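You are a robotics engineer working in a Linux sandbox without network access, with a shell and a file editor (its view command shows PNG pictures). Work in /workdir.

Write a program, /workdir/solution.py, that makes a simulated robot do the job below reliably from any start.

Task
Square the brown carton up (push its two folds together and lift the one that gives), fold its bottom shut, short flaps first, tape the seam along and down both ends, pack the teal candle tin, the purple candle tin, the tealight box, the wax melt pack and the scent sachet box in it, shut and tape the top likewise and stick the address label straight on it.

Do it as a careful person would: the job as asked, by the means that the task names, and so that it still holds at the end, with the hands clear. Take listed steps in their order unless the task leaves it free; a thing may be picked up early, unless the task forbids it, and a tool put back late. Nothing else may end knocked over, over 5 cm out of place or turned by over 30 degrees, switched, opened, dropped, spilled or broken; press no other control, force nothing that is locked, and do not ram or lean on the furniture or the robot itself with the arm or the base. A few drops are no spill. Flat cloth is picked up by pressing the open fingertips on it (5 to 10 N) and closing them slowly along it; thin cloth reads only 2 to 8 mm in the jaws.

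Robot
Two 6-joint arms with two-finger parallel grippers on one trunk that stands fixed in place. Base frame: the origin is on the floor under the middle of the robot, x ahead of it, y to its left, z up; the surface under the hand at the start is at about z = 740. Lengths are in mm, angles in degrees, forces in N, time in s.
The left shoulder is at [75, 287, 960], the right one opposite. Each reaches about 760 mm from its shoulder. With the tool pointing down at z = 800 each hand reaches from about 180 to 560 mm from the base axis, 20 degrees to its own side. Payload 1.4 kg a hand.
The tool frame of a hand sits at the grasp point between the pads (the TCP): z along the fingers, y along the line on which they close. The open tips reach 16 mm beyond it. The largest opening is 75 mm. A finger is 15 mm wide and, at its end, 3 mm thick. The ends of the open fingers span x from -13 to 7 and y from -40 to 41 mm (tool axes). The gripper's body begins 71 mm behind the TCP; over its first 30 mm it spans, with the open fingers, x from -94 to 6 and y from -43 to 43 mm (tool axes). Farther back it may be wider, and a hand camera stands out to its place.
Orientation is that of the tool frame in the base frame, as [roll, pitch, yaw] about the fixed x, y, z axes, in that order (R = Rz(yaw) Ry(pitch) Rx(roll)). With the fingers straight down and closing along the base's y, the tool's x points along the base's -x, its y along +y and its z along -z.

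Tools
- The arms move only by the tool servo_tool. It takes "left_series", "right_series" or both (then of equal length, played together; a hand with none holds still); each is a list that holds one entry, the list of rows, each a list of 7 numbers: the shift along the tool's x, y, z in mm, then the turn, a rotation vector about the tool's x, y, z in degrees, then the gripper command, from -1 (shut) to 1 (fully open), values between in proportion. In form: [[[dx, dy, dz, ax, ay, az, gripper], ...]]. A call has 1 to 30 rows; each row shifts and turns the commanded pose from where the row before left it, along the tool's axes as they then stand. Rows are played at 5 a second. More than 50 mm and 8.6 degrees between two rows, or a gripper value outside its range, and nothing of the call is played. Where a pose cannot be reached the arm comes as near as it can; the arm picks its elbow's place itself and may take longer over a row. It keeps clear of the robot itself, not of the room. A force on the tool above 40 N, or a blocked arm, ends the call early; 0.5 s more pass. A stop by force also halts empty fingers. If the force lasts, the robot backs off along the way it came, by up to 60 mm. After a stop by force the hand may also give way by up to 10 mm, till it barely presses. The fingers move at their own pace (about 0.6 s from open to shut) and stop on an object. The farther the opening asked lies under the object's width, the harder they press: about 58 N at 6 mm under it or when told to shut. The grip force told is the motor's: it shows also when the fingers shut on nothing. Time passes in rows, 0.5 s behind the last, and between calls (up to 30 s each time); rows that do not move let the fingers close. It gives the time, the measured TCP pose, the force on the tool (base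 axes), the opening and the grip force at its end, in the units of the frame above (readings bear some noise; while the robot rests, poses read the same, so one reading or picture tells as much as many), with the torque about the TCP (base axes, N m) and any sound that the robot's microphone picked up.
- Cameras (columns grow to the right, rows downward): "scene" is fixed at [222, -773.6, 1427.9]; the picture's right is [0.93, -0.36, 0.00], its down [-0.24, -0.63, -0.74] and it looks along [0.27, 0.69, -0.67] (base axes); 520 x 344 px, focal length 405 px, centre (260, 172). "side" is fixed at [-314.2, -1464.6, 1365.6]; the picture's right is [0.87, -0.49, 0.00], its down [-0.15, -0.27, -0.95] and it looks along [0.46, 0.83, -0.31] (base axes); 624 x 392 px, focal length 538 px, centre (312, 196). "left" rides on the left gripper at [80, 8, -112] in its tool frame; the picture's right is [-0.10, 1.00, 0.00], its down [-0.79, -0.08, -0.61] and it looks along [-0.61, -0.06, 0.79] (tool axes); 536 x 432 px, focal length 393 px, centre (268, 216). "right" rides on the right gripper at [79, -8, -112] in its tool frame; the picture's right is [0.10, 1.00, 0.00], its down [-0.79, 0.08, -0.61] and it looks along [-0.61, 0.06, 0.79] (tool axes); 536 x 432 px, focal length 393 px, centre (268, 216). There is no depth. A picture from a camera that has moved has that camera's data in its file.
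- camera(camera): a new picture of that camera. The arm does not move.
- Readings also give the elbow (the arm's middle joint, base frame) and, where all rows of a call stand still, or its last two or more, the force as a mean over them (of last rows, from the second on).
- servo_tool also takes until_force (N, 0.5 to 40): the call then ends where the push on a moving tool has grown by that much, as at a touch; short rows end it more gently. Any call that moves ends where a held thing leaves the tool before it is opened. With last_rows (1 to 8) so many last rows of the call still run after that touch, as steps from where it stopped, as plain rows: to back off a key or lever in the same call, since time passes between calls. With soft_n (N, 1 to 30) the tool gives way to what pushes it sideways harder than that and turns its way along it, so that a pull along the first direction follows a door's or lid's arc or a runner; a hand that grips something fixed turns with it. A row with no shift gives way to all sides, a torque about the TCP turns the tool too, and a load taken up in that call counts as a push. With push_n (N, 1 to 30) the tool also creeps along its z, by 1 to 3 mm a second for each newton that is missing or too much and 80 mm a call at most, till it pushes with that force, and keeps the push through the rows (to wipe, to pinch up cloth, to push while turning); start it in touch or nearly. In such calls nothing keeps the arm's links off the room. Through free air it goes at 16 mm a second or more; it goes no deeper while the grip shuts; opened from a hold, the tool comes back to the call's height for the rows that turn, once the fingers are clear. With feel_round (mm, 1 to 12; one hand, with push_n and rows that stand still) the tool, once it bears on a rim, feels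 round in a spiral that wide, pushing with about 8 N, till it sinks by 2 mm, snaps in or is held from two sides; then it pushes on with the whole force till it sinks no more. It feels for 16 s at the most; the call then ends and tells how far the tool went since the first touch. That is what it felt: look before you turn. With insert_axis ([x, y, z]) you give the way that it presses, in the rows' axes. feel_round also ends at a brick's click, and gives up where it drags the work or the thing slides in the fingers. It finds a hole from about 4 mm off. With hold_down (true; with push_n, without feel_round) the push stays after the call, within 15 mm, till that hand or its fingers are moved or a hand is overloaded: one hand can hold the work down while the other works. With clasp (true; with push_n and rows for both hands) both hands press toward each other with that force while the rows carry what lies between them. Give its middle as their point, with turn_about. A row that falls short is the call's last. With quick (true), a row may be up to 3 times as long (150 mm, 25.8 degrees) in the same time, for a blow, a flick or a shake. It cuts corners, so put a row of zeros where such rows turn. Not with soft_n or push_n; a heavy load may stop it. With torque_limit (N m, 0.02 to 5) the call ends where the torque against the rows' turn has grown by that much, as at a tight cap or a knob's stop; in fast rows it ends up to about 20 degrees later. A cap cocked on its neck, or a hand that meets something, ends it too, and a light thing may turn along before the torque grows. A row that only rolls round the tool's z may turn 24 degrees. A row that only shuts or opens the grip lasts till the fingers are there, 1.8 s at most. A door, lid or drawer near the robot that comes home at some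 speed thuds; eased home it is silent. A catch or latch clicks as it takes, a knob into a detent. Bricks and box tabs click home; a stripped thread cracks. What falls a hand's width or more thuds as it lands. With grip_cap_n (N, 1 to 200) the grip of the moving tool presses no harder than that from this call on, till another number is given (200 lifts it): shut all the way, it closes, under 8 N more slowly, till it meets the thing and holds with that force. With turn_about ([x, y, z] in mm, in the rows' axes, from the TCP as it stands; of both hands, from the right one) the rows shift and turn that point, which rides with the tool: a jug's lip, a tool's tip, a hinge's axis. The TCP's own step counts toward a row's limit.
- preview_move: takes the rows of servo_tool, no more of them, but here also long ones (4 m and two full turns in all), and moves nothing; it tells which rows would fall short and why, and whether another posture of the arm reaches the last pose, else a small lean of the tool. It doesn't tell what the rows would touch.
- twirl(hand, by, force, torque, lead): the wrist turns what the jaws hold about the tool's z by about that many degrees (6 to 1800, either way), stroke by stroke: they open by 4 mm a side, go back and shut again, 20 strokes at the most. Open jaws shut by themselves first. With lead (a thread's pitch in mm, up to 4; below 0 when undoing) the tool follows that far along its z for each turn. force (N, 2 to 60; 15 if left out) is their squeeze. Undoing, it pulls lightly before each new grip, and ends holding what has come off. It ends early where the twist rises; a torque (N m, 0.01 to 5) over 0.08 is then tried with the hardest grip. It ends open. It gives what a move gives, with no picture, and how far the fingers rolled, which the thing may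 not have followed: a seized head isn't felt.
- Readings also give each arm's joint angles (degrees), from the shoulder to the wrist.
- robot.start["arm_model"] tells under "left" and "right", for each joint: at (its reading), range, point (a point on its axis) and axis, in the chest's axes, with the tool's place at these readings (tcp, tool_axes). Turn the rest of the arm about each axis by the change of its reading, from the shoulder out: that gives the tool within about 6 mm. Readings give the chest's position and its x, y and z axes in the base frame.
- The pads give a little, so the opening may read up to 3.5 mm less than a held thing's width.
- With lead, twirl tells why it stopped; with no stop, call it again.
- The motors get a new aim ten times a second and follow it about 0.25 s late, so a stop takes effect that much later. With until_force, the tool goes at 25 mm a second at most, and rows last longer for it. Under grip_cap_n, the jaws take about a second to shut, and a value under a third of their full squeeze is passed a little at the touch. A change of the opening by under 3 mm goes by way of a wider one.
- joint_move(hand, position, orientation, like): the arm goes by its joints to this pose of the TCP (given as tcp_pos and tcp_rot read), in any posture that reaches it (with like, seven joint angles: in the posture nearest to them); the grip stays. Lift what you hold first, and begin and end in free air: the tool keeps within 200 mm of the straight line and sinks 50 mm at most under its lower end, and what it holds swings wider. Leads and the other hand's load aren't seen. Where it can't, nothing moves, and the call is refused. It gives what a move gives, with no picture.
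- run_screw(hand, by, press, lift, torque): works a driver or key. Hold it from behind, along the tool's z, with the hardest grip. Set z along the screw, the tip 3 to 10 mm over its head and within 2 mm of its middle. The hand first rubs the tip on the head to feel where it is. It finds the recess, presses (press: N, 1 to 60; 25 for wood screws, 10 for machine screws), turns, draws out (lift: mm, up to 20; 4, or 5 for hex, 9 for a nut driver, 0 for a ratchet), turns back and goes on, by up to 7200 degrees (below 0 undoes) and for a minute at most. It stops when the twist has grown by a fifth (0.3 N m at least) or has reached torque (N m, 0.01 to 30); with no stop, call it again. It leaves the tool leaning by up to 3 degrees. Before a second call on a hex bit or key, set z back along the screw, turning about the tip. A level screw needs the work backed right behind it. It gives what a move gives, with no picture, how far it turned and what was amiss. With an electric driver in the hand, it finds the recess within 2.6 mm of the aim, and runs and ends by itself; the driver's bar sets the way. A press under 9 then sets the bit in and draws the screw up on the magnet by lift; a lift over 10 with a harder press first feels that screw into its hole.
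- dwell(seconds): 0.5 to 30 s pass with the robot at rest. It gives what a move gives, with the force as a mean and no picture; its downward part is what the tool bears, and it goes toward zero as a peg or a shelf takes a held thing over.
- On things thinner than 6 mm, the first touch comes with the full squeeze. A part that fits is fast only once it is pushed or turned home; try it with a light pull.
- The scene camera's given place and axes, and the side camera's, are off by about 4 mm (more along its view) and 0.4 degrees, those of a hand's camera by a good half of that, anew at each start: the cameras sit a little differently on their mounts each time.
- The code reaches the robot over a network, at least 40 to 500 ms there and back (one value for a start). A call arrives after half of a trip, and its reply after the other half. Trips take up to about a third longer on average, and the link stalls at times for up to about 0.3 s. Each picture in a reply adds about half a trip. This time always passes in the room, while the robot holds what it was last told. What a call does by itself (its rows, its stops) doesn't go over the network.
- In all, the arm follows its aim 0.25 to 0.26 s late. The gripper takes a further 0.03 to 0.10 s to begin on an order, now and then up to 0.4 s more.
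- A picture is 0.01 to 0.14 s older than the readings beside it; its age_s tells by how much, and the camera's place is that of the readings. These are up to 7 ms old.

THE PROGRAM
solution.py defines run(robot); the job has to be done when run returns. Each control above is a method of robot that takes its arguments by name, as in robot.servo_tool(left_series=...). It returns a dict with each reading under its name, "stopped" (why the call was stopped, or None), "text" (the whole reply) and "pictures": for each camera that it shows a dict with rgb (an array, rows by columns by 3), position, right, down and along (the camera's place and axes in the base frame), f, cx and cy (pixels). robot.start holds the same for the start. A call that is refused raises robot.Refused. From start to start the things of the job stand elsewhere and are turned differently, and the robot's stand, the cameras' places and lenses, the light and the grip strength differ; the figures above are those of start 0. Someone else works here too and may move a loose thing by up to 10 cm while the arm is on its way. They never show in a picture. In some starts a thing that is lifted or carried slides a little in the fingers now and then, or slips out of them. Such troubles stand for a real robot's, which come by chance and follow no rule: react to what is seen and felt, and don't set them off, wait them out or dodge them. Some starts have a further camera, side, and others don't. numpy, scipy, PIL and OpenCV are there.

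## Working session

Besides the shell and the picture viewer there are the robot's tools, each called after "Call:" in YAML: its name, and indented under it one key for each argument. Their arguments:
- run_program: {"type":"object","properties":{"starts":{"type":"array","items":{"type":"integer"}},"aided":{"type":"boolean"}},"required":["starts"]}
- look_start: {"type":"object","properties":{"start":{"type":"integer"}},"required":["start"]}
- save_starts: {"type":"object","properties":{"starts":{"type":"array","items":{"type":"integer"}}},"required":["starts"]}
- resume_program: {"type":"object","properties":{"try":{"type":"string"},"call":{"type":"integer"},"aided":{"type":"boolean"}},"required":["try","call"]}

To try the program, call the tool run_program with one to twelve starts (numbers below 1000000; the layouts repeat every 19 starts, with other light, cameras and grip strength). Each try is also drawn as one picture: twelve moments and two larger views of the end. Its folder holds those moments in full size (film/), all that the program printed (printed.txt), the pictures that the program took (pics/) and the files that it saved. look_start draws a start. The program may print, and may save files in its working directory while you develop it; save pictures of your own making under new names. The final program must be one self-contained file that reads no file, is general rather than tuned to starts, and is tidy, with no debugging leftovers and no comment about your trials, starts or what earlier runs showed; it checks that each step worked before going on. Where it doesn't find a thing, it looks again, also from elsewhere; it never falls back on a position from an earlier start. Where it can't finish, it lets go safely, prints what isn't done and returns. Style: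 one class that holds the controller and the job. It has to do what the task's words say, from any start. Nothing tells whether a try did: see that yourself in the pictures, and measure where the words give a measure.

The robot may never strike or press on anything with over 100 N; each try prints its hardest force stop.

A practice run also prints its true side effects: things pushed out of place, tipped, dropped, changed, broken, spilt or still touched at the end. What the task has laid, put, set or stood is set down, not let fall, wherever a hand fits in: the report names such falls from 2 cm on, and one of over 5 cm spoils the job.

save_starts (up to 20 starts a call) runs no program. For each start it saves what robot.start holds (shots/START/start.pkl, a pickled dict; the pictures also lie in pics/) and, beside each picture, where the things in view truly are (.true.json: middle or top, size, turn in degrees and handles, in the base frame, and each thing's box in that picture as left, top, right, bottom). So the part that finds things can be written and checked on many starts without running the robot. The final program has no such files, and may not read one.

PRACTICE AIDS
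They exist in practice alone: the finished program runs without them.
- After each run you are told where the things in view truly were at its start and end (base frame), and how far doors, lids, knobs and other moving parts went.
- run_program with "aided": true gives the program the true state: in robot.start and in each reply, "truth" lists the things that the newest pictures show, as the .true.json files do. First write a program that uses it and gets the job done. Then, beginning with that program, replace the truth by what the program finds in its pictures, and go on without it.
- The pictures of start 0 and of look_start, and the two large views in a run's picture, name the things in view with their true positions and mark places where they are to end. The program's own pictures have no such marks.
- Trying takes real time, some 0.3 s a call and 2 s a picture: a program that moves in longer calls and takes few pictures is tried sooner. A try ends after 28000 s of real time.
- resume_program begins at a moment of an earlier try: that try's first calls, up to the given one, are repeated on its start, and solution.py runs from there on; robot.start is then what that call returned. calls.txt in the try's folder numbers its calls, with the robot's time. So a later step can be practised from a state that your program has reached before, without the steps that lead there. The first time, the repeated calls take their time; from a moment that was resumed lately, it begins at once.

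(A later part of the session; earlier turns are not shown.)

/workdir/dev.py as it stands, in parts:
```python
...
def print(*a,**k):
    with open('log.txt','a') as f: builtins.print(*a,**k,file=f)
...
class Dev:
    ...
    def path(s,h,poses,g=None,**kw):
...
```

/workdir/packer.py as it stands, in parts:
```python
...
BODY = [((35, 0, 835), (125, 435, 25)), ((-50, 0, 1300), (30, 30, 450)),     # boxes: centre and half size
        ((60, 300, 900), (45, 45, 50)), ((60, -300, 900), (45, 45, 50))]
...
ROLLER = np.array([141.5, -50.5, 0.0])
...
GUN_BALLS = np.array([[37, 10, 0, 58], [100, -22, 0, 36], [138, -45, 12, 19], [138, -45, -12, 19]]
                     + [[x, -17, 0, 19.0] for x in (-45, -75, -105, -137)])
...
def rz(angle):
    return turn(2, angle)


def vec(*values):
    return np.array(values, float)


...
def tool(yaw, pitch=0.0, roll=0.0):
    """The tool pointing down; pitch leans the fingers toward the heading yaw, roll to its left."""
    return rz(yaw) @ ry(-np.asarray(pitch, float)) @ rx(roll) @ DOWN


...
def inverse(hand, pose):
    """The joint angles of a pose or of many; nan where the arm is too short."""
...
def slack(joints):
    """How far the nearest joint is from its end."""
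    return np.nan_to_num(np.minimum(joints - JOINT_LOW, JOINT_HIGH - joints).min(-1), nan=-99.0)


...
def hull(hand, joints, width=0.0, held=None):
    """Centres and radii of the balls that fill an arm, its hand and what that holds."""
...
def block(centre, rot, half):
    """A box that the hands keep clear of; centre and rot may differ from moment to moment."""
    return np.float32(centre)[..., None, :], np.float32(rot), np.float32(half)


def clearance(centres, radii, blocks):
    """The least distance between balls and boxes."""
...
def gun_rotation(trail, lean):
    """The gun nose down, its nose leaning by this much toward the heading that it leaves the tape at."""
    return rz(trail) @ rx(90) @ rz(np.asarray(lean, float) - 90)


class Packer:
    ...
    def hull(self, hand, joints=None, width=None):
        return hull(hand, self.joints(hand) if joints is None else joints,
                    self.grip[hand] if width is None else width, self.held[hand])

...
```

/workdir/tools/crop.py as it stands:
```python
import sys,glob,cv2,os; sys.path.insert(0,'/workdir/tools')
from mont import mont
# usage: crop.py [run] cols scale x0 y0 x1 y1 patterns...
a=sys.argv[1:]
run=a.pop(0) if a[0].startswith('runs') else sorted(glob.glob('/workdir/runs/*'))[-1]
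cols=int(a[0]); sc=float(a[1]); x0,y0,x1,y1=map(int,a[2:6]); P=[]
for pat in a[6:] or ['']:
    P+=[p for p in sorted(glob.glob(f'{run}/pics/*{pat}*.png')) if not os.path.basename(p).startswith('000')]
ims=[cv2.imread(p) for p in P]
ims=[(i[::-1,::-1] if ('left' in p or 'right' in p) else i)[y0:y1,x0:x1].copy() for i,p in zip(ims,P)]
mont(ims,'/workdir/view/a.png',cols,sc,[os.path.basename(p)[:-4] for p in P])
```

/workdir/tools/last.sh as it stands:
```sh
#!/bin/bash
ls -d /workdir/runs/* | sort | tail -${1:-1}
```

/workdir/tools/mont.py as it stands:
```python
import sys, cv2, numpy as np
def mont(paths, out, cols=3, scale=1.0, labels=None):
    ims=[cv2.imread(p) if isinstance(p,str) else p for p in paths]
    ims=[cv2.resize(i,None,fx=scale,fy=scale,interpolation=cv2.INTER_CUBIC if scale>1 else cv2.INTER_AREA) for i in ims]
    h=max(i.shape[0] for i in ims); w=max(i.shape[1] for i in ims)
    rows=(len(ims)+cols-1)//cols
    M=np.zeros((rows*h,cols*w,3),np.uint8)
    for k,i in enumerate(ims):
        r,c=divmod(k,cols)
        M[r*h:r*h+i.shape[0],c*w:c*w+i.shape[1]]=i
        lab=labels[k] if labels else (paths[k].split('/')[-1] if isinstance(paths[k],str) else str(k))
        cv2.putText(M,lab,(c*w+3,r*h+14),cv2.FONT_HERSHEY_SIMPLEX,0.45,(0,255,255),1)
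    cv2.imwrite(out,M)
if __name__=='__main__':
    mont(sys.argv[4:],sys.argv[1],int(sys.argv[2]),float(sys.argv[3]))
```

Call:
resume_program:
  try: "029_start9"
  call: 150
  aided: true

```text
start 9: the program ran to its end; ended at 260 s after 22 calls; force stops 0; side effects: pk carton back bottom is still touched; pk gun is still touched; picture: runs/031_start9/film.png
truly, at the start (base frame, mm): brown carton middle [330.0, -148.0, 742.0], turned -85.0 degrees; candle tin middle [482.0, 55.0, 759.0], turned 5.0 degrees; brown carton inside top [286.0, -152.0, 818.0], turned -85.0 degrees; candle tin middle [619.0, -39.0, 759.0], turned 9.0 degrees; tealight box middle [387.0, 107.0, 758.0], turned 85.0 degrees; wax melt pack middle [412.0, 224.0, 752.0], turned 83.0 degrees; scent sachet box middle [397.0, 337.0, 751.0], turned -169.0 degrees; address label middle [586.0, 162.0, 815.0], turned -98.0 degrees; brown carton left bottom flap middle [243.0, -126.0, 748.0], turned to 0.0 degrees (shut 90.0, open 0.0); brown carton left wall middle [327.0, -118.0, 748.0], turned to 2.0 degrees (shut 90.0, open 0.0); brown carton front bottom flap middle [242.0, -156.0, 742.0], turned to 0.0 degrees (shut 90.0, open 0.0); brown carton left top flap middle [412.0, -110.0, 748.0], turned to 0.0 degrees (shut 90.0, open 0.0); brown carton front top flap middle [419.0, -139.0, 742.0], turned to 0.0 degrees (shut 90.0, open 0.0); label feeder middle [619.0, 157.0, 777.0], turned -98.0 degrees; brown carton back bottom flap middle [256.0, -306.0, 751.0], turned to 0.0 degrees (shut 90.0, open 0.0); brown carton back wall middle [344.0, -297.0, 751.0], turned to 178.0 degrees (shut 90.0, open 0.0)
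truly, at the end (base frame, mm): brown carton middle [257.0, -149.0, 866.0], turned -48.0 degrees; candle tin middle [482.0, 55.0, 759.0], turned 5.0 degrees; brown carton inside top [313.0, -97.0, 911.0], turned -48.0 degrees; candle tin middle [619.0, -39.0, 759.0], turned 9.0 degrees; tealight box middle [384.0, 167.0, 758.0], turned 86.0 degrees; wax melt pack middle [414.0, 252.0, 752.0], turned 82.0 degrees; scent sachet box middle [397.0, 337.0, 751.0], turned -169.0 degrees; address label middle [586.0, 162.0, 815.0], turned -98.0 degrees; brown carton back bottom flap middle [346.0, -76.0, 917.0], turned to 90.3 degrees (shut 90.0, open 0.0); brown carton back wall middle [374.0, -50.0, 866.0], turned to 92.5 degrees (shut 90.0, open 0.0); red tape gun middle [223.0, -3.0, 1093.0], turned -62.0 degrees; brown carton left bottom flap middle [268.0, -50.0, 909.0], turned to 97.0 degrees (shut 90.0, open 0.0); brown carton right bottom flap middle [363.0, -150.0, 913.0], turned to 90.8 degrees (shut 90.0, open 0.0); brown carton front bottom flap middle [285.0, -123.0, 917.0], turned to 90.4 degrees (shut 90.0, open 0.0); brown carton left wall middle [244.0, -21.0, 866.0], turned to 87.5 degrees (shut 90.0, open 0.0); brown carton right wall middle [388.0, -179.0, 866.0], turned to 87.5 degrees (shut 90.0, open 0.0)
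truly, parts that move: brown carton left bottom flap turns from 90 (shut) to 0 (open) degrees: 0 at the start, 0 to 97 on the way, 97 at the end; brown carton left wall turns from 90 (shut) to 0 (open) degrees: 2 at the start, 2 to 87.5 on the way, 87.5 at the end; brown carton front bottom flap turns from 90 (shut) to 0 (open) degrees: 0 at the start, 0 to 90.5 on the way, 90.4 at the end; brown carton left top flap turns from 90 (shut) to 0 (open) degrees: 0 at the start, 0 to 0 on the way, 0 at the end; brown carton front top flap turns from 90 (shut) to 0 (open) degrees: 0 at the start, 0 to 2.2 on the way, 1.9 at the end; brown carton back bottom flap turns from 90 (shut) to 0 (open) degrees: 0 at the start, 0 to 90.4 on the way, 90.3 at the end; brown carton back wall turns from 90 (shut) to 0 (open) degrees: 178 at the start, 92.5 to 178 on the way, 92.5 at the end; brown carton right bottom flap turns from 90 (shut) to 0 (open) degrees: 91.8 at the start, 90.8 to 91.8 on the way, 90.8 at the end
```

```bash
cd /workdir; cat $(tools/last.sh)/log.txt | cut -c1-300 | sed 's/ [a-z]*=.*//'; python tools/crop.py 4 1.5 130 20 400 300 side;  tail -1 $(tools/last.sh)/calls.txt
```

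```text
0 plan run -1.30 [ -6. -30.   4. -35.] 0.5s
    why left slack 21@0 q[36. 44. 60. 67. 55.  8.]; solid 78 block 3 ball 49 moment 0; touched 29 block 5 ball 8 moment 0; gap 27@1
    why right slack 18@5 q[102.   9. 123. -16. 160. -31.]; solid -19 block 2 ball 50 moment 5; touched 75 block 7 ball 48 moment 7; gap 27@1
  sound 4 rip, rip, rip, rip
5 top L (354 -46 918) (-1 0 14) R (199 57 1094) (0 -3 -6) C(256 -149 866)y-48t90 G(205 20 1064)t88
6 corner L (354 -46 918) (0 0 14) R (200 54 1067) (-2 3 -1) C(256 -149 866)y-48t90 G(205 17 1041)t89
  sound 7 snap
7 down -40 [ 5. -3. -1.] L (354 -46 918) (-1 0 14) R (200 54 1048) (-2 1 -3) C(256 -149 866)y-48t90 G(205 17 1021)t89
8 down -60 [ 9. -1. -4.] L (354 -46 918) (-1 -0 14) R (199 55 1031) (-3 2 0) C(256 -149 866)y-48t90 G(205 18 1005)t89
10 lean 25 L (354 -46 918) (-1 0 14) R (215 42 1043) (-6 7 4) C(256 -149 866)y-48t90 G(217 9 1012)t91
11 lean 18 L (354 -46 918) (-1 -0 14) R (230 29 1053) (-4 8 2) C(256 -149 866)y-48t90 G(230 0 1018)t92
12 lean 12 L (354 -46 918) (-1 0 14) R (244 16 1061) (-5 4 4) C(256 -149 866)y-48t90 G(242 -9 1023)t93
13 lean 6 L (354 -46 918) (0 1 13) R (258 3 1065) (-6 4 7) C(257 -149 866)y-48t90 G(253 -18 1025)t94
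14 lean 0 L (355 -46 918) (0 1 13) R (272 -11 1068) (-5 4 7) C(257 -149 866)y-48t90 G(265 -28 1027)t95
16 away L (354 -46 918) (0 -0 14) R (225 29 1046) (-1 -1 -4) C(257 -149 866)y-48t90 G(222 1 1007)t89
19 away L (354 -46 918) (-0 1 14) R (226 25 1131) (0 -1 -6) C(257 -149 866)y-48t90 G(223 -3 1093)t88
172 260.1 s camera
```

View /workdir/view/a.png

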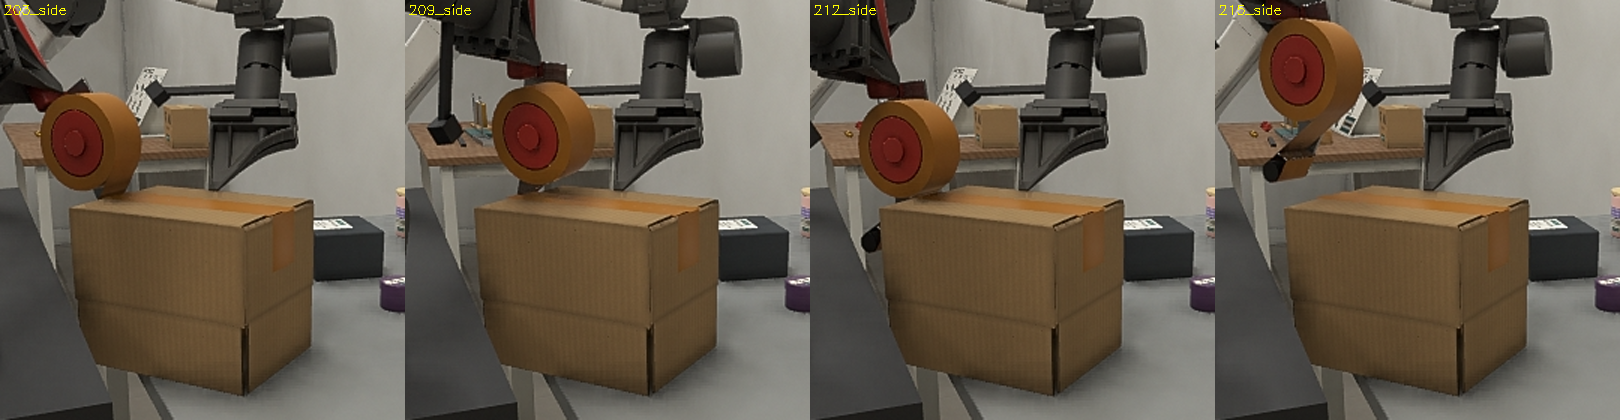

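```bash
cd /workdir; cat > tools/work.py <<'E'
import sys; sys.path.insert(0,'/workdir')
from packer import *
np.set_printoptions(precision=0,suppress=True,linewidth=170)
B=[block(c,np.eye(3),h) for c,h in BODY]
LE=float(sys.argv[1])
U=vec(150,120,120,107,45,-30,-107,-120,-120,-120,-155); Z=vec(-55,-55,0,14,14,14,14,0,-60,-60,-50)
for top in (917,845):
  print('top',top)
  for yaw in (-30,-40,-50,-60,-70,-80,-90):
    rows=[]
    for y in (-50,-100,-150,-200,-250):
        o=[]
        for x in (310,340,370,400,430,460,490):
            best=-99
            for beta in (-35,-25,-15,-5):
              for l0 in (0,12):
                L=vec(l0,l0,l0,l0,12,30,LE-10,LE,LE,25,25)
                T=tool(180,beta); held=np.c_[(GUN_BALLS[:,:3]-(-42,-17,0))@T,GUN_BALLS[:,3]]
                G=gun_rotation(yaw,L); c=vec(x,y,top)+np.c_[U,0*U,Z]@rz(yaw).T; q=inverse('right',(c+G@(vec(-42,-17,0)-ROLLER),G@T))
                m=slack(q).min()
                if m>0: m=min(m,clearance(*hull('right',q,22,held),B).min())
                if m>best: best,bb=m,beta
            o.append(f'{best:3.0f}' if best>0 else '  .')
        rows.append(''.join(o))
    print(yaw,' | '.join(rows))
E
python tools/work.py 55; python tools/work.py 70
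```

```text
top 917
-30   .  .  7 23 34 34 25 |   .  .  5 16 24 23 23 |   .  .  6 15 14 13 14 |   .  9  6 10  7  5  5 |   .  5 12  5  1  .  .
-40   .  . 15 29 33 38 41 |   .  . 12 28 28 32 36 |   .  .  8 25 29 28 28 |   7  2  7 21 18 17 18 |  10 12  6 13 10  8  9
-50   . 16 25 29 34 38 42 |   . 13 24 26 28 32 36 |   .  9 20 24 29 31 33 |   .  8 20 22 26 30 33 |   .  3 19 23 22 21 22
-60  13 16 20 23 27 34 41 |  13 16 20 24 28 32 36 |  13 16 20 25 28 31 34 |   9 17 18 21 25 29 33 |   4 17 18 22 24 27 31
-70   9 12 15 18 21 26 33 |   9 13 15 19 22 26 32 |  11 13 16 20 24 27 33 |  12 13 17 22 26 30 34 |  12 14 18 19 23 27 30
-80   3  5  9 13 16 21 27 |   7  9 11 14 16 19 25 |   7  9 12 15 18 21 25 |   8 12 13 17 20 24 27 |  10 12 15 19 23 27 30
-90   3  5  7 10 14  .  . |   1  2  4  7 11 16 21 |   0  7  9 11 13 16 20 |   7  8 10 13 15 18 21 |   7  9 12 15 18 21 24
top 845
-30   .  .  1 20 27 27 27 |   .  .  . 16 15 15 15 |   .  .  .  7  4  4  4 |   .  .  3  .  .  .  . |   .  .  .  .  .  .  .
-40   .  . 14 25 28 31 35 |   .  . 10 25 28 31 33 |   .  .  7 18 20 20 20 |   .  .  2 11  9  8  9 |   .  .  5  1  .  .  .
-50   . 16 20 21 23 31 34 |   . 13 20 21 24 30 33 |   .  9 19 22 25 28 32 |   .  8 17 18 20 23 25 |   .  2 10 11 12 12 14
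-60   3 14 18 19 26 30 34 |  13 17 18 19 26 31 34 |  13 17 18 20 24 27 31 |  15 17 18 20 22 25 28 |  15 17 17 19 21 25 29
-70   . 11 13 15 19 24 27 |   3 11 14 16 18 24 28 |   9 13 17 18 19 25 31 |  12 17 17 18 21 24 27 |  12 17 18 19 21 23 28
-80   .  0  4  9 14 18 20 |   .  .  1 13 14 17 22 |   .  7 11 14 15 18 24 |   7 10 13 17 18 20 26 |  12 12 17 18 19 23 28
-90   .  .  .  .  4  9  . |   .  .  .  4  8 14 12 |   .  .  .  1  6 12 18 |   .  5  8 12 14 15 19 |   7  9 12 14 17 18 22
top 917
-30   .  .  .  8 17 26 25 |   .  .  .  . 10 19 18 |   .  .  .  .  6  7  7 |   .  .  .  .  0  .  . |   .  .  .  .  .  .  .
-40   .  .  . 16 28 29 33 |   .  .  . 12 24 27 27 |   .  .  0  7 16 21 24 |   .  .  .  2 15 13 12 |   2  .  .  .  5  2  1
-50   .  . 18 25 27 31 35 |   .  . 14 23 28 30 32 |   .  . 10 18 19 24 28 |   .  .  8 15 19 19 22 |   .  .  7 11 14 18 18
-60   1  3 12 21 27 34 36 |   2 11 16 21 27 27 30 |   . 12 15 19 23 27 31 |   . 10 15 18 20 23 26 |   .  9 10 13 17 22 25
-70   .  7 10 15 20 26 31 |   5  7 10 14 20 26 32 |   4  7 11 15 21 27 30 |   6  9 13 16 20 24 27 |   4  8 13 17 21 24 28
-80   .  .  8 12 16 21 24 |   1  4  6  9 14 19 25 |   3  5  7 10 14 19 25 |   3  5  8 12 16 21 27 |   6  8 11 15 19 23 26
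-90   2  5  .  .  .  .  . |   1  2  4  7 11 16 16 |   0  1  4  6  9 14 20 |   0  3  5  8 11 15 20 |   3  4  7 10 13 18 23
top 845
-30   .  .  .  .  .  .  . |   .  .  .  .  .  .  . |   .  .  .  .  .  .  . |   .  .  .  .  .  .  . |   .  .  .  .  .  .  .
-40   .  .  .  .  .  . 10 |   .  .  .  .  .  . 10 |   .  .  .  .  .  . 10 |   .  .  .  .  .  .  9 |   .  .  .  .  .  .  .
-50   .  .  .  .  . 11 24 |   .  .  .  .  . 11 24 |   .  .  .  .  . 10 24 |   .  .  .  .  .  8 22 |   .  .  .  .  .  6 15
-60   .  .  .  . 16 19 20 |   .  .  .  . 16 19 21 |   .  .  .  . 16 19 22 |   .  .  .  .  8 20 24 |   .  .  .  .  1 15 19
-70   .  .  .  5 16 19 22 |   .  .  . 12 17 20 23 |   .  .  . 12 18 22 25 |   .  .  1 12 18 21 26 |   .  .  .  6 14 18 21
-80   .  .  .  8  6 12 19 |   .  .  1  6 11 14 17 |   .  .  1  7 12 16 19 |   .  .  4  9 14 18 22 |   .  .  9 13 17 21 24
-90   .  .  .  .  .  .  . |   .  .  .  .  .  5 12 |   .  .  .  1  6 11 13 |   .  .  .  2  7 13 16 |   .  .  6  7 10 16 19
```

```bash
cd /workdir && ls && cat src/a_head.py
```

```text
__pycache__
aid.py
dev.py
kin.py
packer.py
pics
runs
shots
solution.py
src
start0
tools
view
"""Squares a flat carton, shuts and tapes its bottom, packs it, shuts and tapes its top and labels it.

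Lengths are in mm, angles in degrees and forces in N, in the robot's base frame.
A pose is a pair (position, rotation matrix).
"""
import cv2
import numpy as np
from scipy import ndimage
from scipy.optimize import least_squares, minimize
from scipy.spatial.transform import Rotation

HANDS = ('left', 'right')
SIDE = {'left': 1, 'right': -1}
OTHER = {'left': 'right', 'right': 'left'}
TABLE = 740.0
UP = np.array([0.0, 0.0, 1.0])

# The arms
JOINT_LOW = np.array([-148, -88, 14, -88, 2, -118.0])
JOINT_HIGH = np.array([173, 118, 160, 88, 178, 118.0])
STIFFNESS = np.array([340, 370, 350, 17, 13, 10.0])      # N m / rad
LEVER = np.array([7, 7, 6, 4, 3, 2.0])                   # about how far a degree moves the hand
ARM_GAP = 12.0                                           # the arms let each other come no nearer
BODY = [((35, 0, 835), (125, 435, 25)), ((-50, 0, 1300), (30, 30, 450)),     # boxes: centre and half size
        ((60, 300, 900), (45, 45, 50)), ((60, -300, 900), (45, 45, 50))]
FLANGE = np.array([[0, 0, 1.0], [0, 1, 0], [-1, 0, 0]])
DOWN = np.diag([-1.0, 1, -1])
TIP = 16.0                                               # fingertips beyond the TCP
OPEN = 75.0

# Balls that fill a hand, in tool axes: x, y, z, radius. A finger's y counts from its pad.
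FINGER = np.array([[-3, 1, 11, 5], [-5, 2, 0, 6], [-6, 3, -14, 7], [-21, 2, -14, 6],
                   [-6, 6, -30, 9], [-27, 5, -30, 9], [-45, 4, -37, 6], [-7, 12, -53, 13],
                   [-33, 12, -53, 13], [-60, 11, -55, 11], [-85, 10, -60, 10.0]])
PALM = np.array([[x, y, -80, 12] for x in (-83, -57, -31, -6) for y in (-33, 0, 33)]
                + [[-44, 0, z, 30] for z in (-110, -140, -170)]
                + [[x, 0, -123, 7] for x in (10, 35, 60)] + [[92, 0, -120, 19.0]])
BEHIND = 42                                              # the last balls of a hull, behind the fingers' ends

# How the left and the right hand may stand when their fingertips push: yaw, pitch and roll
STANCES = [(-110, -20, 90), (-25, 10, 60), (-60, -15, 50), (-90, 0, 110), (-25, 10, 60), (-50, 15, 60)]

# The carton: half its length and width between the creases, a wall's height and a flap's length
HALF_LONG, HALF_WIDE, WALL, FLAP, CARD = 106.8, 76.7, 101.0, 76.0, 3.0

# The tape gun, in its own axes (x from handle to nose, z off its side plate)
ROLLER = np.array([141.5, -50.5, 0.0])
ROLLER_RADIUS = 12.0
GUN_WEIGHT = 3.5
GUN_BALLS = np.array([[37, 10, 0, 58], [100, -22, 0, 36], [138, -45, 12, 19], [138, -45, -12, 19]]
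                     + [[x, -17, 0, 19.0] for x in (-45, -75, -105, -137)])


class Failed(Exception):
    """A step could not be done."""


def turn(axis, angle):
    """Rotation matrices about the x (0), y (1) or z (2) axis."""
    angle = np.radians(np.asarray(angle, float))
    i, j = (axis + 1) % 3, (axis + 2) % 3
    matrix = np.zeros(angle.shape + (3, 3))
    matrix[..., axis, axis] = 1
    matrix[..., i, i] = matrix[..., j, j] = np.cos(angle)
    matrix[..., j, i] = np.sin(angle)
    matrix[..., i, j] = -np.sin(angle)
    return matrix


def rx(angle):
    return turn(0, angle)


def ry(angle):
    return turn(1, angle)


def rz(angle):
    return turn(2, angle)


def vec(*values):
    return np.array(values, float)


def sin(angle):
    return np.sin(np.radians(angle))


def cos(angle):
    return np.cos(np.radians(angle))


def wrap(angle, period=360.0):
    return (angle + period / 2) % period - period / 2


def capped(vector, length):
    return vector * length / max(length, np.linalg.norm(vector))


def heading(vector):
    return np.degrees(np.arctan2(vector[..., 1], vector[..., 0]))


def tool(yaw, pitch=0.0, roll=0.0):
    """The tool pointing down; pitch leans the fingers toward the heading yaw, roll to its left."""
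    return rz(yaw) @ ry(-np.asarray(pitch, float)) @ rx(roll) @ DOWN


def at_tip(point, rot):
    """The pose that has its fingertips at this point."""
    return point - TIP * rot[..., 2], rot


def blend(start, end, share):
    step = Rotation.from_matrix(start[1].T @ end[1]).as_rotvec()
    return start[0] + (end[0] - start[0]) * share, start[1] @ Rotation.from_rotvec(step * share).as_matrix()


def apart(first, second):
    """The distance and the angle between two poses."""
    return (np.linalg.norm(first[0] - second[0]),
            np.degrees(Rotation.from_matrix(first[1].T @ second[1]).magnitude()))


def forward(hand, joints):
    """The tool's pose, and the places of shoulder, elbow, the two wrist joints and the wrist's motor."""
    joints = np.asarray(joints, float)
    side = SIDE[hand]
    rot = rz(-side * joints[..., 0])
    shoulder = vec(60, 300 * side, 960) + rot @ vec(20, 0, 0)
    rot = rot @ ry(joints[..., 1])
    elbow = shoulder + rot @ vec(0, 0, 264)
    rot = rot @ ry(joints[..., 2] - 90)
    wrist = elbow + rot @ vec(245, 0, 60)
    rot = rot @ ry(joints[..., 3])
    knuckle = wrist + rot @ vec(74, 0, 0)
    motor = knuckle + rot @ vec(0, 0, 60)
    rot = rot @ rz(side * (joints[..., 4] - 90)) @ rx(-side * joints[..., 5])
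    return (knuckle + rot @ vec(166.3, 0, -44), rot @ FLANGE), (shoulder, elbow, wrist, knuckle, motor)


def inverse(hand, pose):
    """The joint angles of a pose or of many; nan where the arm is too short."""
    pos, rot = pose
    side = SIDE[hand]
    knuckle = pos - 166.3 * rot[..., 2] - 44 * rot[..., 0] - vec(60, 300 * side, 960)
    swing = heading(knuckle)
    rest = rz(-swing) @ rot @ FLANGE.T
    yaw = np.degrees(np.arcsin(np.clip(rest[..., 1, 0], -1, 1)))
    pitch = wrap(np.degrees(np.arctan2(-rest[..., 2, 0], rest[..., 0, 0])) - 90) + 90
    rest = np.swapaxes(ry(pitch) @ rz(yaw), -1, -2) @ rest
    roll = np.degrees(np.arctan2(rest[..., 2, 1], rest[..., 1, 1]))
    out = np.hypot(knuckle[..., 0], knuckle[..., 1]) - 20 - 74 * cos(pitch)
    rise = knuckle[..., 2] + 74 * sin(pitch)
    forearm = np.hypot(245, 60)
    with np.errstate(invalid='ignore'):
        bend = np.arccos((out ** 2 + rise ** 2 - 264 ** 2 - forearm ** 2) / (2 * 264 * forearm))
    lift = np.degrees(np.arctan2(out, rise) - np.arctan2(forearm * np.sin(bend), 264 + forearm * np.cos(bend)))
    elbow = np.degrees(bend + np.arctan2(60, 245))
    return np.stack([-side * swing, lift, elbow, pitch - lift - elbow + 90, 90 + side * yaw, -side * roll], -1)


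def slack(joints):
    """How far the nearest joint is from its end."""
    return np.nan_to_num(np.minimum(joints - JOINT_LOW, JOINT_HIGH - joints).min(-1), nan=-99.0)


def levers(hand, joints, point):
    """How far a point that rides with the tool moves with each joint, in m / rad."""
    (pos, rot), _ = forward(hand, joints + np.degrees(1e-4) * np.eye(7, 6))
    moved = pos + rot @ (rot[6].T @ (point - pos[6]))
    return (moved[:6] - point) / 0.1


def loaded(hand, pose, *loads):
    """The aim at which the soft arm rests at this pose while it exerts the (point, force) loads."""
    joints = inverse(hand, pose)
    if slack(joints) < -20:
        return pose
    torque = sum(levers(hand, joints, point) @ force for point, force in loads)
    return forward(hand, np.clip(joints + np.degrees(torque / STIFFNESS), JOINT_LOW + 1, JOINT_HIGH - 1))[0]


def tip_of(pose):
    return pose[0] + TIP * pose[1][..., 2]


def pushing(hand, pose, force):
    """The aim for pushing with the fingertips."""
    return loaded(hand, pose, (tip_of(pose), force))


def hull(hand, joints, width=0.0, held=None):
    """Centres and radii of the balls that fill an arm, its hand and what that holds."""
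    (pos, rot), (shoulder, elbow, wrist, knuckle, motor) = forward(hand, joints)
    finger = FINGER + vec(0, width / 2, 0, 0)
    fingers = np.stack([finger, finger * vec(1, -1, 1, 1)], 1).reshape(-1, 4)
    balls = np.vstack(([] if held is None else [held]) + [fingers, PALM])
    centres = pos[..., None, :] + balls[:, :3] @ np.swapaxes(rot, -1, -2)
    links = [motor, (knuckle + wrist) / 2] + [wrist + (elbow - wrist) * k / 5 for k in range(6)]
    links += [(elbow + shoulder) / 2]
    return (np.float32(np.concatenate([centres, np.stack(links, -2)], -2)),
            np.float32(np.concatenate([balls[:, 3], [34, 36] + [38] * 7])))


def block(centre, rot, half):
    """A box that the hands keep clear of; centre and rot may differ from moment to moment."""
    return np.float32(centre)[..., None, :], np.float32(rot), np.float32(half)


def clearance(centres, radii, blocks):
    """The least distance between balls and boxes."""
    least = np.full(centres.shape[:-2], 999.0)
    for centre, rot, half in blocks:
        x, y, z = np.moveaxis(np.abs((centres - centre) @ rot) - half, -1, 0)
        distance = np.sqrt(np.maximum(x, 0) ** 2 + np.maximum(y, 0) ** 2 + np.maximum(z, 0) ** 2)
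        distance += np.minimum(np.maximum(np.maximum(x, y), z), 0)
        least = np.minimum(least, (distance - radii).min(-1))
    return least


def spacing(first, second):
    """The least distance between two hulls."""
    (a, ra), (b, rb) = first, second
    square = (a ** 2).sum(-1)[..., None] + (b ** 2).sum(-1)[..., None, :] - 2 * a @ np.swapaxes(b, -1, -2)
    return (np.sqrt(np.maximum(square, 0)) - ra[:, None] - rb).min((-1, -2))


def standing_blocks(centre, yaw, top, short=0.0, long=0.0):
    """The walls of a standing carton and its upper flaps, which are folded in by these angles."""
    blocks = []
    for side, out, half, angle, drop in ((0, HALF_LONG, HALF_WIDE, short, 4), (90, HALF_WIDE, HALF_LONG, long, 0)):
        for outward in (rz(yaw + side), rz(yaw + side + 180)):
            foot = centre + out * outward[..., 0]
            height = top - TABLE - drop
            flap = outward @ ry(-np.asarray(angle))
            blocks += [block(foot + UP * height / 2, outward, (2, half, height / 2)),
                       block(foot + UP * height + flap[..., 2] * FLAP / 2, flap, (2, half, FLAP / 2))]
    return blocks
```

```bash
cd /workdir && cat src/b_motion.py
```

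```text
def gun_rotation(trail, lean):
    """The gun nose down, its nose leaning by this much toward the heading that it leaves the tape at."""
    return rz(trail) @ rx(90) @ rz(np.asarray(lean, float) - 90)


class Packer:
    """The controller and the job."""

    def __init__(self, robot):
        self.robot = robot
        self.state = robot.start
        self.aim = {hand: self.pose(hand) for hand in HANDS}
        self.grip = {hand: OPEN if self.width(hand) > OPEN - 5 else 0.0 for hand in HANDS}
        self.held = dict.fromkeys(HANDS)
        self.random = np.random.default_rng(1)
        self.blocks = {'table': [block((500, 0, TABLE - 50), np.eye(3), (700, 1200, 50))],
                       'robot': [block(centre, np.eye(3), half) for centre, half in BODY]}

    # Readings

    def pose(self, hand):
        rot = Rotation.from_euler('xyz', self.state[hand + '_tcp_rot'], degrees=True).as_matrix()
        return vec(*self.state[hand + '_tcp_pos']), rot

    def tip(self, hand):
        return tip_of(self.pose(hand))

    def width(self, hand):
        return self.state[hand + '_grip_width']

    def joints(self, hand):
        return np.delete(vec(*self.state[hand + '_joint angles']), 2)

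    def force(self, hand):
        return vec(*self.state.get(hand + '_mean force', self.state[hand + '_wrist_force']))

    def effort(self, hand):
        """The push of the fingertips, told from how far they stay behind their aim."""
        lever = levers(hand, self.joints(hand), self.tip(hand))
        give = 1000 * lever.T @ (lever / STIFFNESS[:, None])
        return np.linalg.solve(give, tip_of(self.aim[hand]) - self.tip(hand))

    # Motion

    def play(self, paths, step=40.0, rest=0, **options):
        """Moves the hands together through their lists of aims. Returns why they stopped short, or None."""
        dense = {hand: [self.aim[hand]] for hand in paths}
        for goals in zip(*paths.values()):
            gaps = np.array([apart(dense[hand][-1], goal) for hand, goal in zip(paths, goals)])
            count = max(1, int(np.ceil((gaps / (step, min(8.0, step / 3))).max())))
            for hand, goal in zip(paths, goals):
                start = dense[hand][-1]
                dense[hand] += [blend(start, goal, (k + 1) / count) for k in range(count)]
        rows = {}
        for hand, poses in dense.items():
            poses += poses[-1:] * rest
            rows[hand] = [[*(a[1].T @ (b[0] - a[0])).tolist(),
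                           *Rotation.from_matrix(a[1].T @ b[1]).as_rotvec(degrees=True).tolist(),
                           float(2 * self.grip[hand] / OPEN - 1)] for a, b in zip(poses, poses[1:])]
        count = len(next(iter(rows.values())))
        for first in range(0, count, 30):
            self.state = self.robot.servo_tool(
                **{hand + '_series': [rows[hand][first:first + 30]] for hand in rows}, **options)
            self.aim.update({hand: dense[hand][min(first + 30, count)] for hand in paths})
            short = [hand for hand in paths if any(key.startswith(hand + ' hand out') for key in self.state)]
            for hand in HANDS if self.state['stopped'] else short:
                self.aim[hand] = self.pose(hand)
            if self.state['stopped'] or short:
                return self.state['stopped'] or 'out of reach'
        return None

    def move(self, hand, *poses, **options):
        return self.play({hand: poses}, **options)

    def shift(self, hand, offset, **options):
        pos, rot = self.aim[hand]
        return self.move(hand, (pos + offset, rot), **options)

    def follow(self, paths, limit, tries=3):
        """Leads fingertips along poses against what resists them, with up to this force. Returns their lag."""
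        sag = {hand: self.effort(hand) for hand in paths}
        for goals in zip(*paths.values()):
            for _ in range(tries):
                self.play({hand: [pushing(hand, goal, sag[hand] + capped(self.effort(hand) - sag[hand], limit))]
                           for hand, goal in zip(paths, goals)}, step=10)
                lag = max(np.linalg.norm(tip_of(goal) - self.tip(hand)) for hand, goal in zip(paths, goals))
                if lag < 5:
                    break
        return lag

    def wait(self, seconds):
        self.state = self.robot.dwell(seconds=seconds)

    def set_grip(self, hand, width, **options):
        self.grip[hand] = width
        self.move(hand, self.aim[hand], **options)

    def obstacles(self, *ignored):
        return [item for name, items in self.blocks.items() if name not in ignored for item in items]

    def hull(self, hand, joints=None, width=None):
        return hull(hand, self.joints(hand) if joints is None else joints,
                    self.grip[hand] if width is None else width, self.held[hand])

    def room(self, hand, joints, width=None):
        """For each posture, how far the arm stays from things, from the other arm and from its joints' ends."""
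        joints = np.nan_to_num(joints, nan=-999.0)
        balls = self.hull(hand, joints, width)
        return np.minimum.reduce([clearance(*balls, self.obstacles()), 4 * slack(joints),
                                  spacing(balls, self.hull(OTHER[hand])) - ARM_GAP])

    def route(self, hand, start, goal):
        """Joint postures that lead from start to goal clear of everything."""
        def line(first, second):
            count = int(np.abs((second - first) * LEVER).sum() / 15) + 2
            return first + (second - first) * np.linspace(0, 1, count)[:, None]

        def free(first, second):
            path = line(first, second)
            needed = np.minimum.reduce([np.full(len(path), wanted)] + [
                have - 2 + 0.15 * np.abs((path - end) * LEVER).sum(-1) for end, have in ends])
            return (self.room(hand, path) >= needed).all()

        ends = [(end, self.room(hand, end)) for end in (start, goal)]
        for wanted in (30.0, 15.0, 6.0):
            if free(start, goal):
                return line(start, goal)
            trees = [[[start]], [[goal]]]
            for attempt in range(250):
                grown, other = trees[attempt % 2], trees[1 - attempt % 2]
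                branch = grown[self.random.integers(len(grown))]
                pos, rot = forward(hand, branch[-1])[0]
                node = inverse(hand, (pos + self.random.normal((0, 0, 50), 50), rot))
                if slack(node) < 3 or attempt % 3 == 2:
                    node = branch[-1] + self.random.normal(0, (15, 12, 12, 25, 25, 30))
                if not free(branch[-1], node):
                    continue
                grown.append(branch + [node])
                for twig in sorted(other, key=lambda twig: np.abs((twig[-1] - node) * LEVER).sum())[:2]:
                    if free(node, twig[-1]):
                        nodes = (branch + [node] + twig[::-1])[::1 if attempt % 2 == 0 else -1]
                        path = []
                        while len(nodes) > 1:
                            far = next(k for k in range(len(nodes) - 1, 0, -1)
                                       if k == 1 or free(nodes[0], nodes[k]))
                            path.append(line(nodes[0], nodes[far]))
                            nodes = nodes[far:]
                        return np.vstack(path)
        raise Failed(f'the {hand} hand finds no free way')

    def travel(self, hand, goal, step=40.0):
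        """Takes a hand through free air to a pose."""
        target = inverse(hand, goal)
        if slack(target) < 0:
            raise Failed(f'the {hand} hand cannot reach where it has to go')
        for _ in range(3):
            start = inverse(hand, self.aim[hand])
            path = self.route(hand, start if slack(start) > 0 else self.joints(hand), target)
            poses = [self.aim[hand]]
            dense = list(zip(*forward(hand, path)[0]))
            for pose, following in zip(dense, dense[1:]):
                distance, angle = apart(poses[-1], following)
                if distance > step or angle > min(8.0, step / 3):
                    poses.append(pose)
            if not self.move(hand, *poses[1:], goal, step=step):
                return
        raise Failed(f'the {hand} hand was stopped on its way')

    def rate(self, paths, solid, touched, width):
        """Marks for alternative paths, given for each hand as poses [alternative, moment].

        A mark of 1 means room enough; below 0 something is in the way. There are marks for the joints' ends,
        for the blocks and for the other arm. The fingers' ends may meet the touched blocks.
        """
        joints = {hand: inverse(hand, path) for hand, path in paths.items()}
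        marks = [slack(angles).min(-1) / 12 for angles in joints.values()]
        able = np.min(marks, 0) > -1.5
        hulls = [self.hull(hand, angles[able], width) for hand, angles in joints.items()]
        rooms = [np.minimum(clearance(centres, radii, solid) / 15,
                            clearance(centres[..., -BEHIND:, :], radii[-BEHIND:], touched) / 10)
                 for centres, radii in hulls]
        hulls += [self.hull(hand) for hand in HANDS if hand not in paths]
        for room in rooms + [(spacing(*hulls) - ARM_GAP) / 15]:
            marks.append(np.full(len(able), -5.0))
            marks[-1][able] = room.min(-1)
        return np.minimum(marks, 1)

    def plan(self, make, ranges, solid, touched=(), width=None):
        """Searches for the numbers with which make gives the paths that have the most room.

        Each range is (lowest, liked, highest). Returns the paths, their lowest mark and the numbers.
        """
        low, liked, high = np.array(ranges, float).T
        numbers = np.vstack([liked, self.random.triangular(low, liked, high, (400, len(low)))])
        elite, scores = np.zeros((0, len(low))), np.zeros((0, 2))
        for attempt in range(14):
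            marks = self.rate(make(*numbers.T[..., None]), solid, touched, width)
            cost = (((numbers - liked) / (high - low)) ** 2).sum(-1)
            scores = np.vstack([scores, np.stack([marks.min(0) + 0.3 * marks.sum(0) - cost, marks.min(0)], -1)])
            order = np.argsort(-scores[:, 0])[:24]
            elite, scores = np.vstack([elite, numbers])[order], scores[order]
            if attempt >= 3 and scores[0, 1] > 0.9:
                break
            first, second, third = elite[self.random.integers(len(elite), size=(3, 90))]
            numbers = first + 0.5 * (second - third) + self.random.normal(0, 0.02, first.shape) * (high - low)
            numbers = np.clip(numbers, low, high)
        paths = {hand: list(zip(pos[0], np.broadcast_to(rot[0], pos[0].shape + (3,))))
                 for hand, (pos, rot) in make(*elite[0, :, None, None]).items()}
        return paths, scores[0, 1], elite[0]

    def gather(self, poses, width=0.0):
        """Takes both hands through free air to their poses."""
        for hand in HANDS:
            self.grip[hand] = width
        order = sorted(HANDS, key=lambda hand: -self.room(hand, inverse(hand, poses[hand])))
        for hand in order:
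            self.travel(hand, poses[hand])
```

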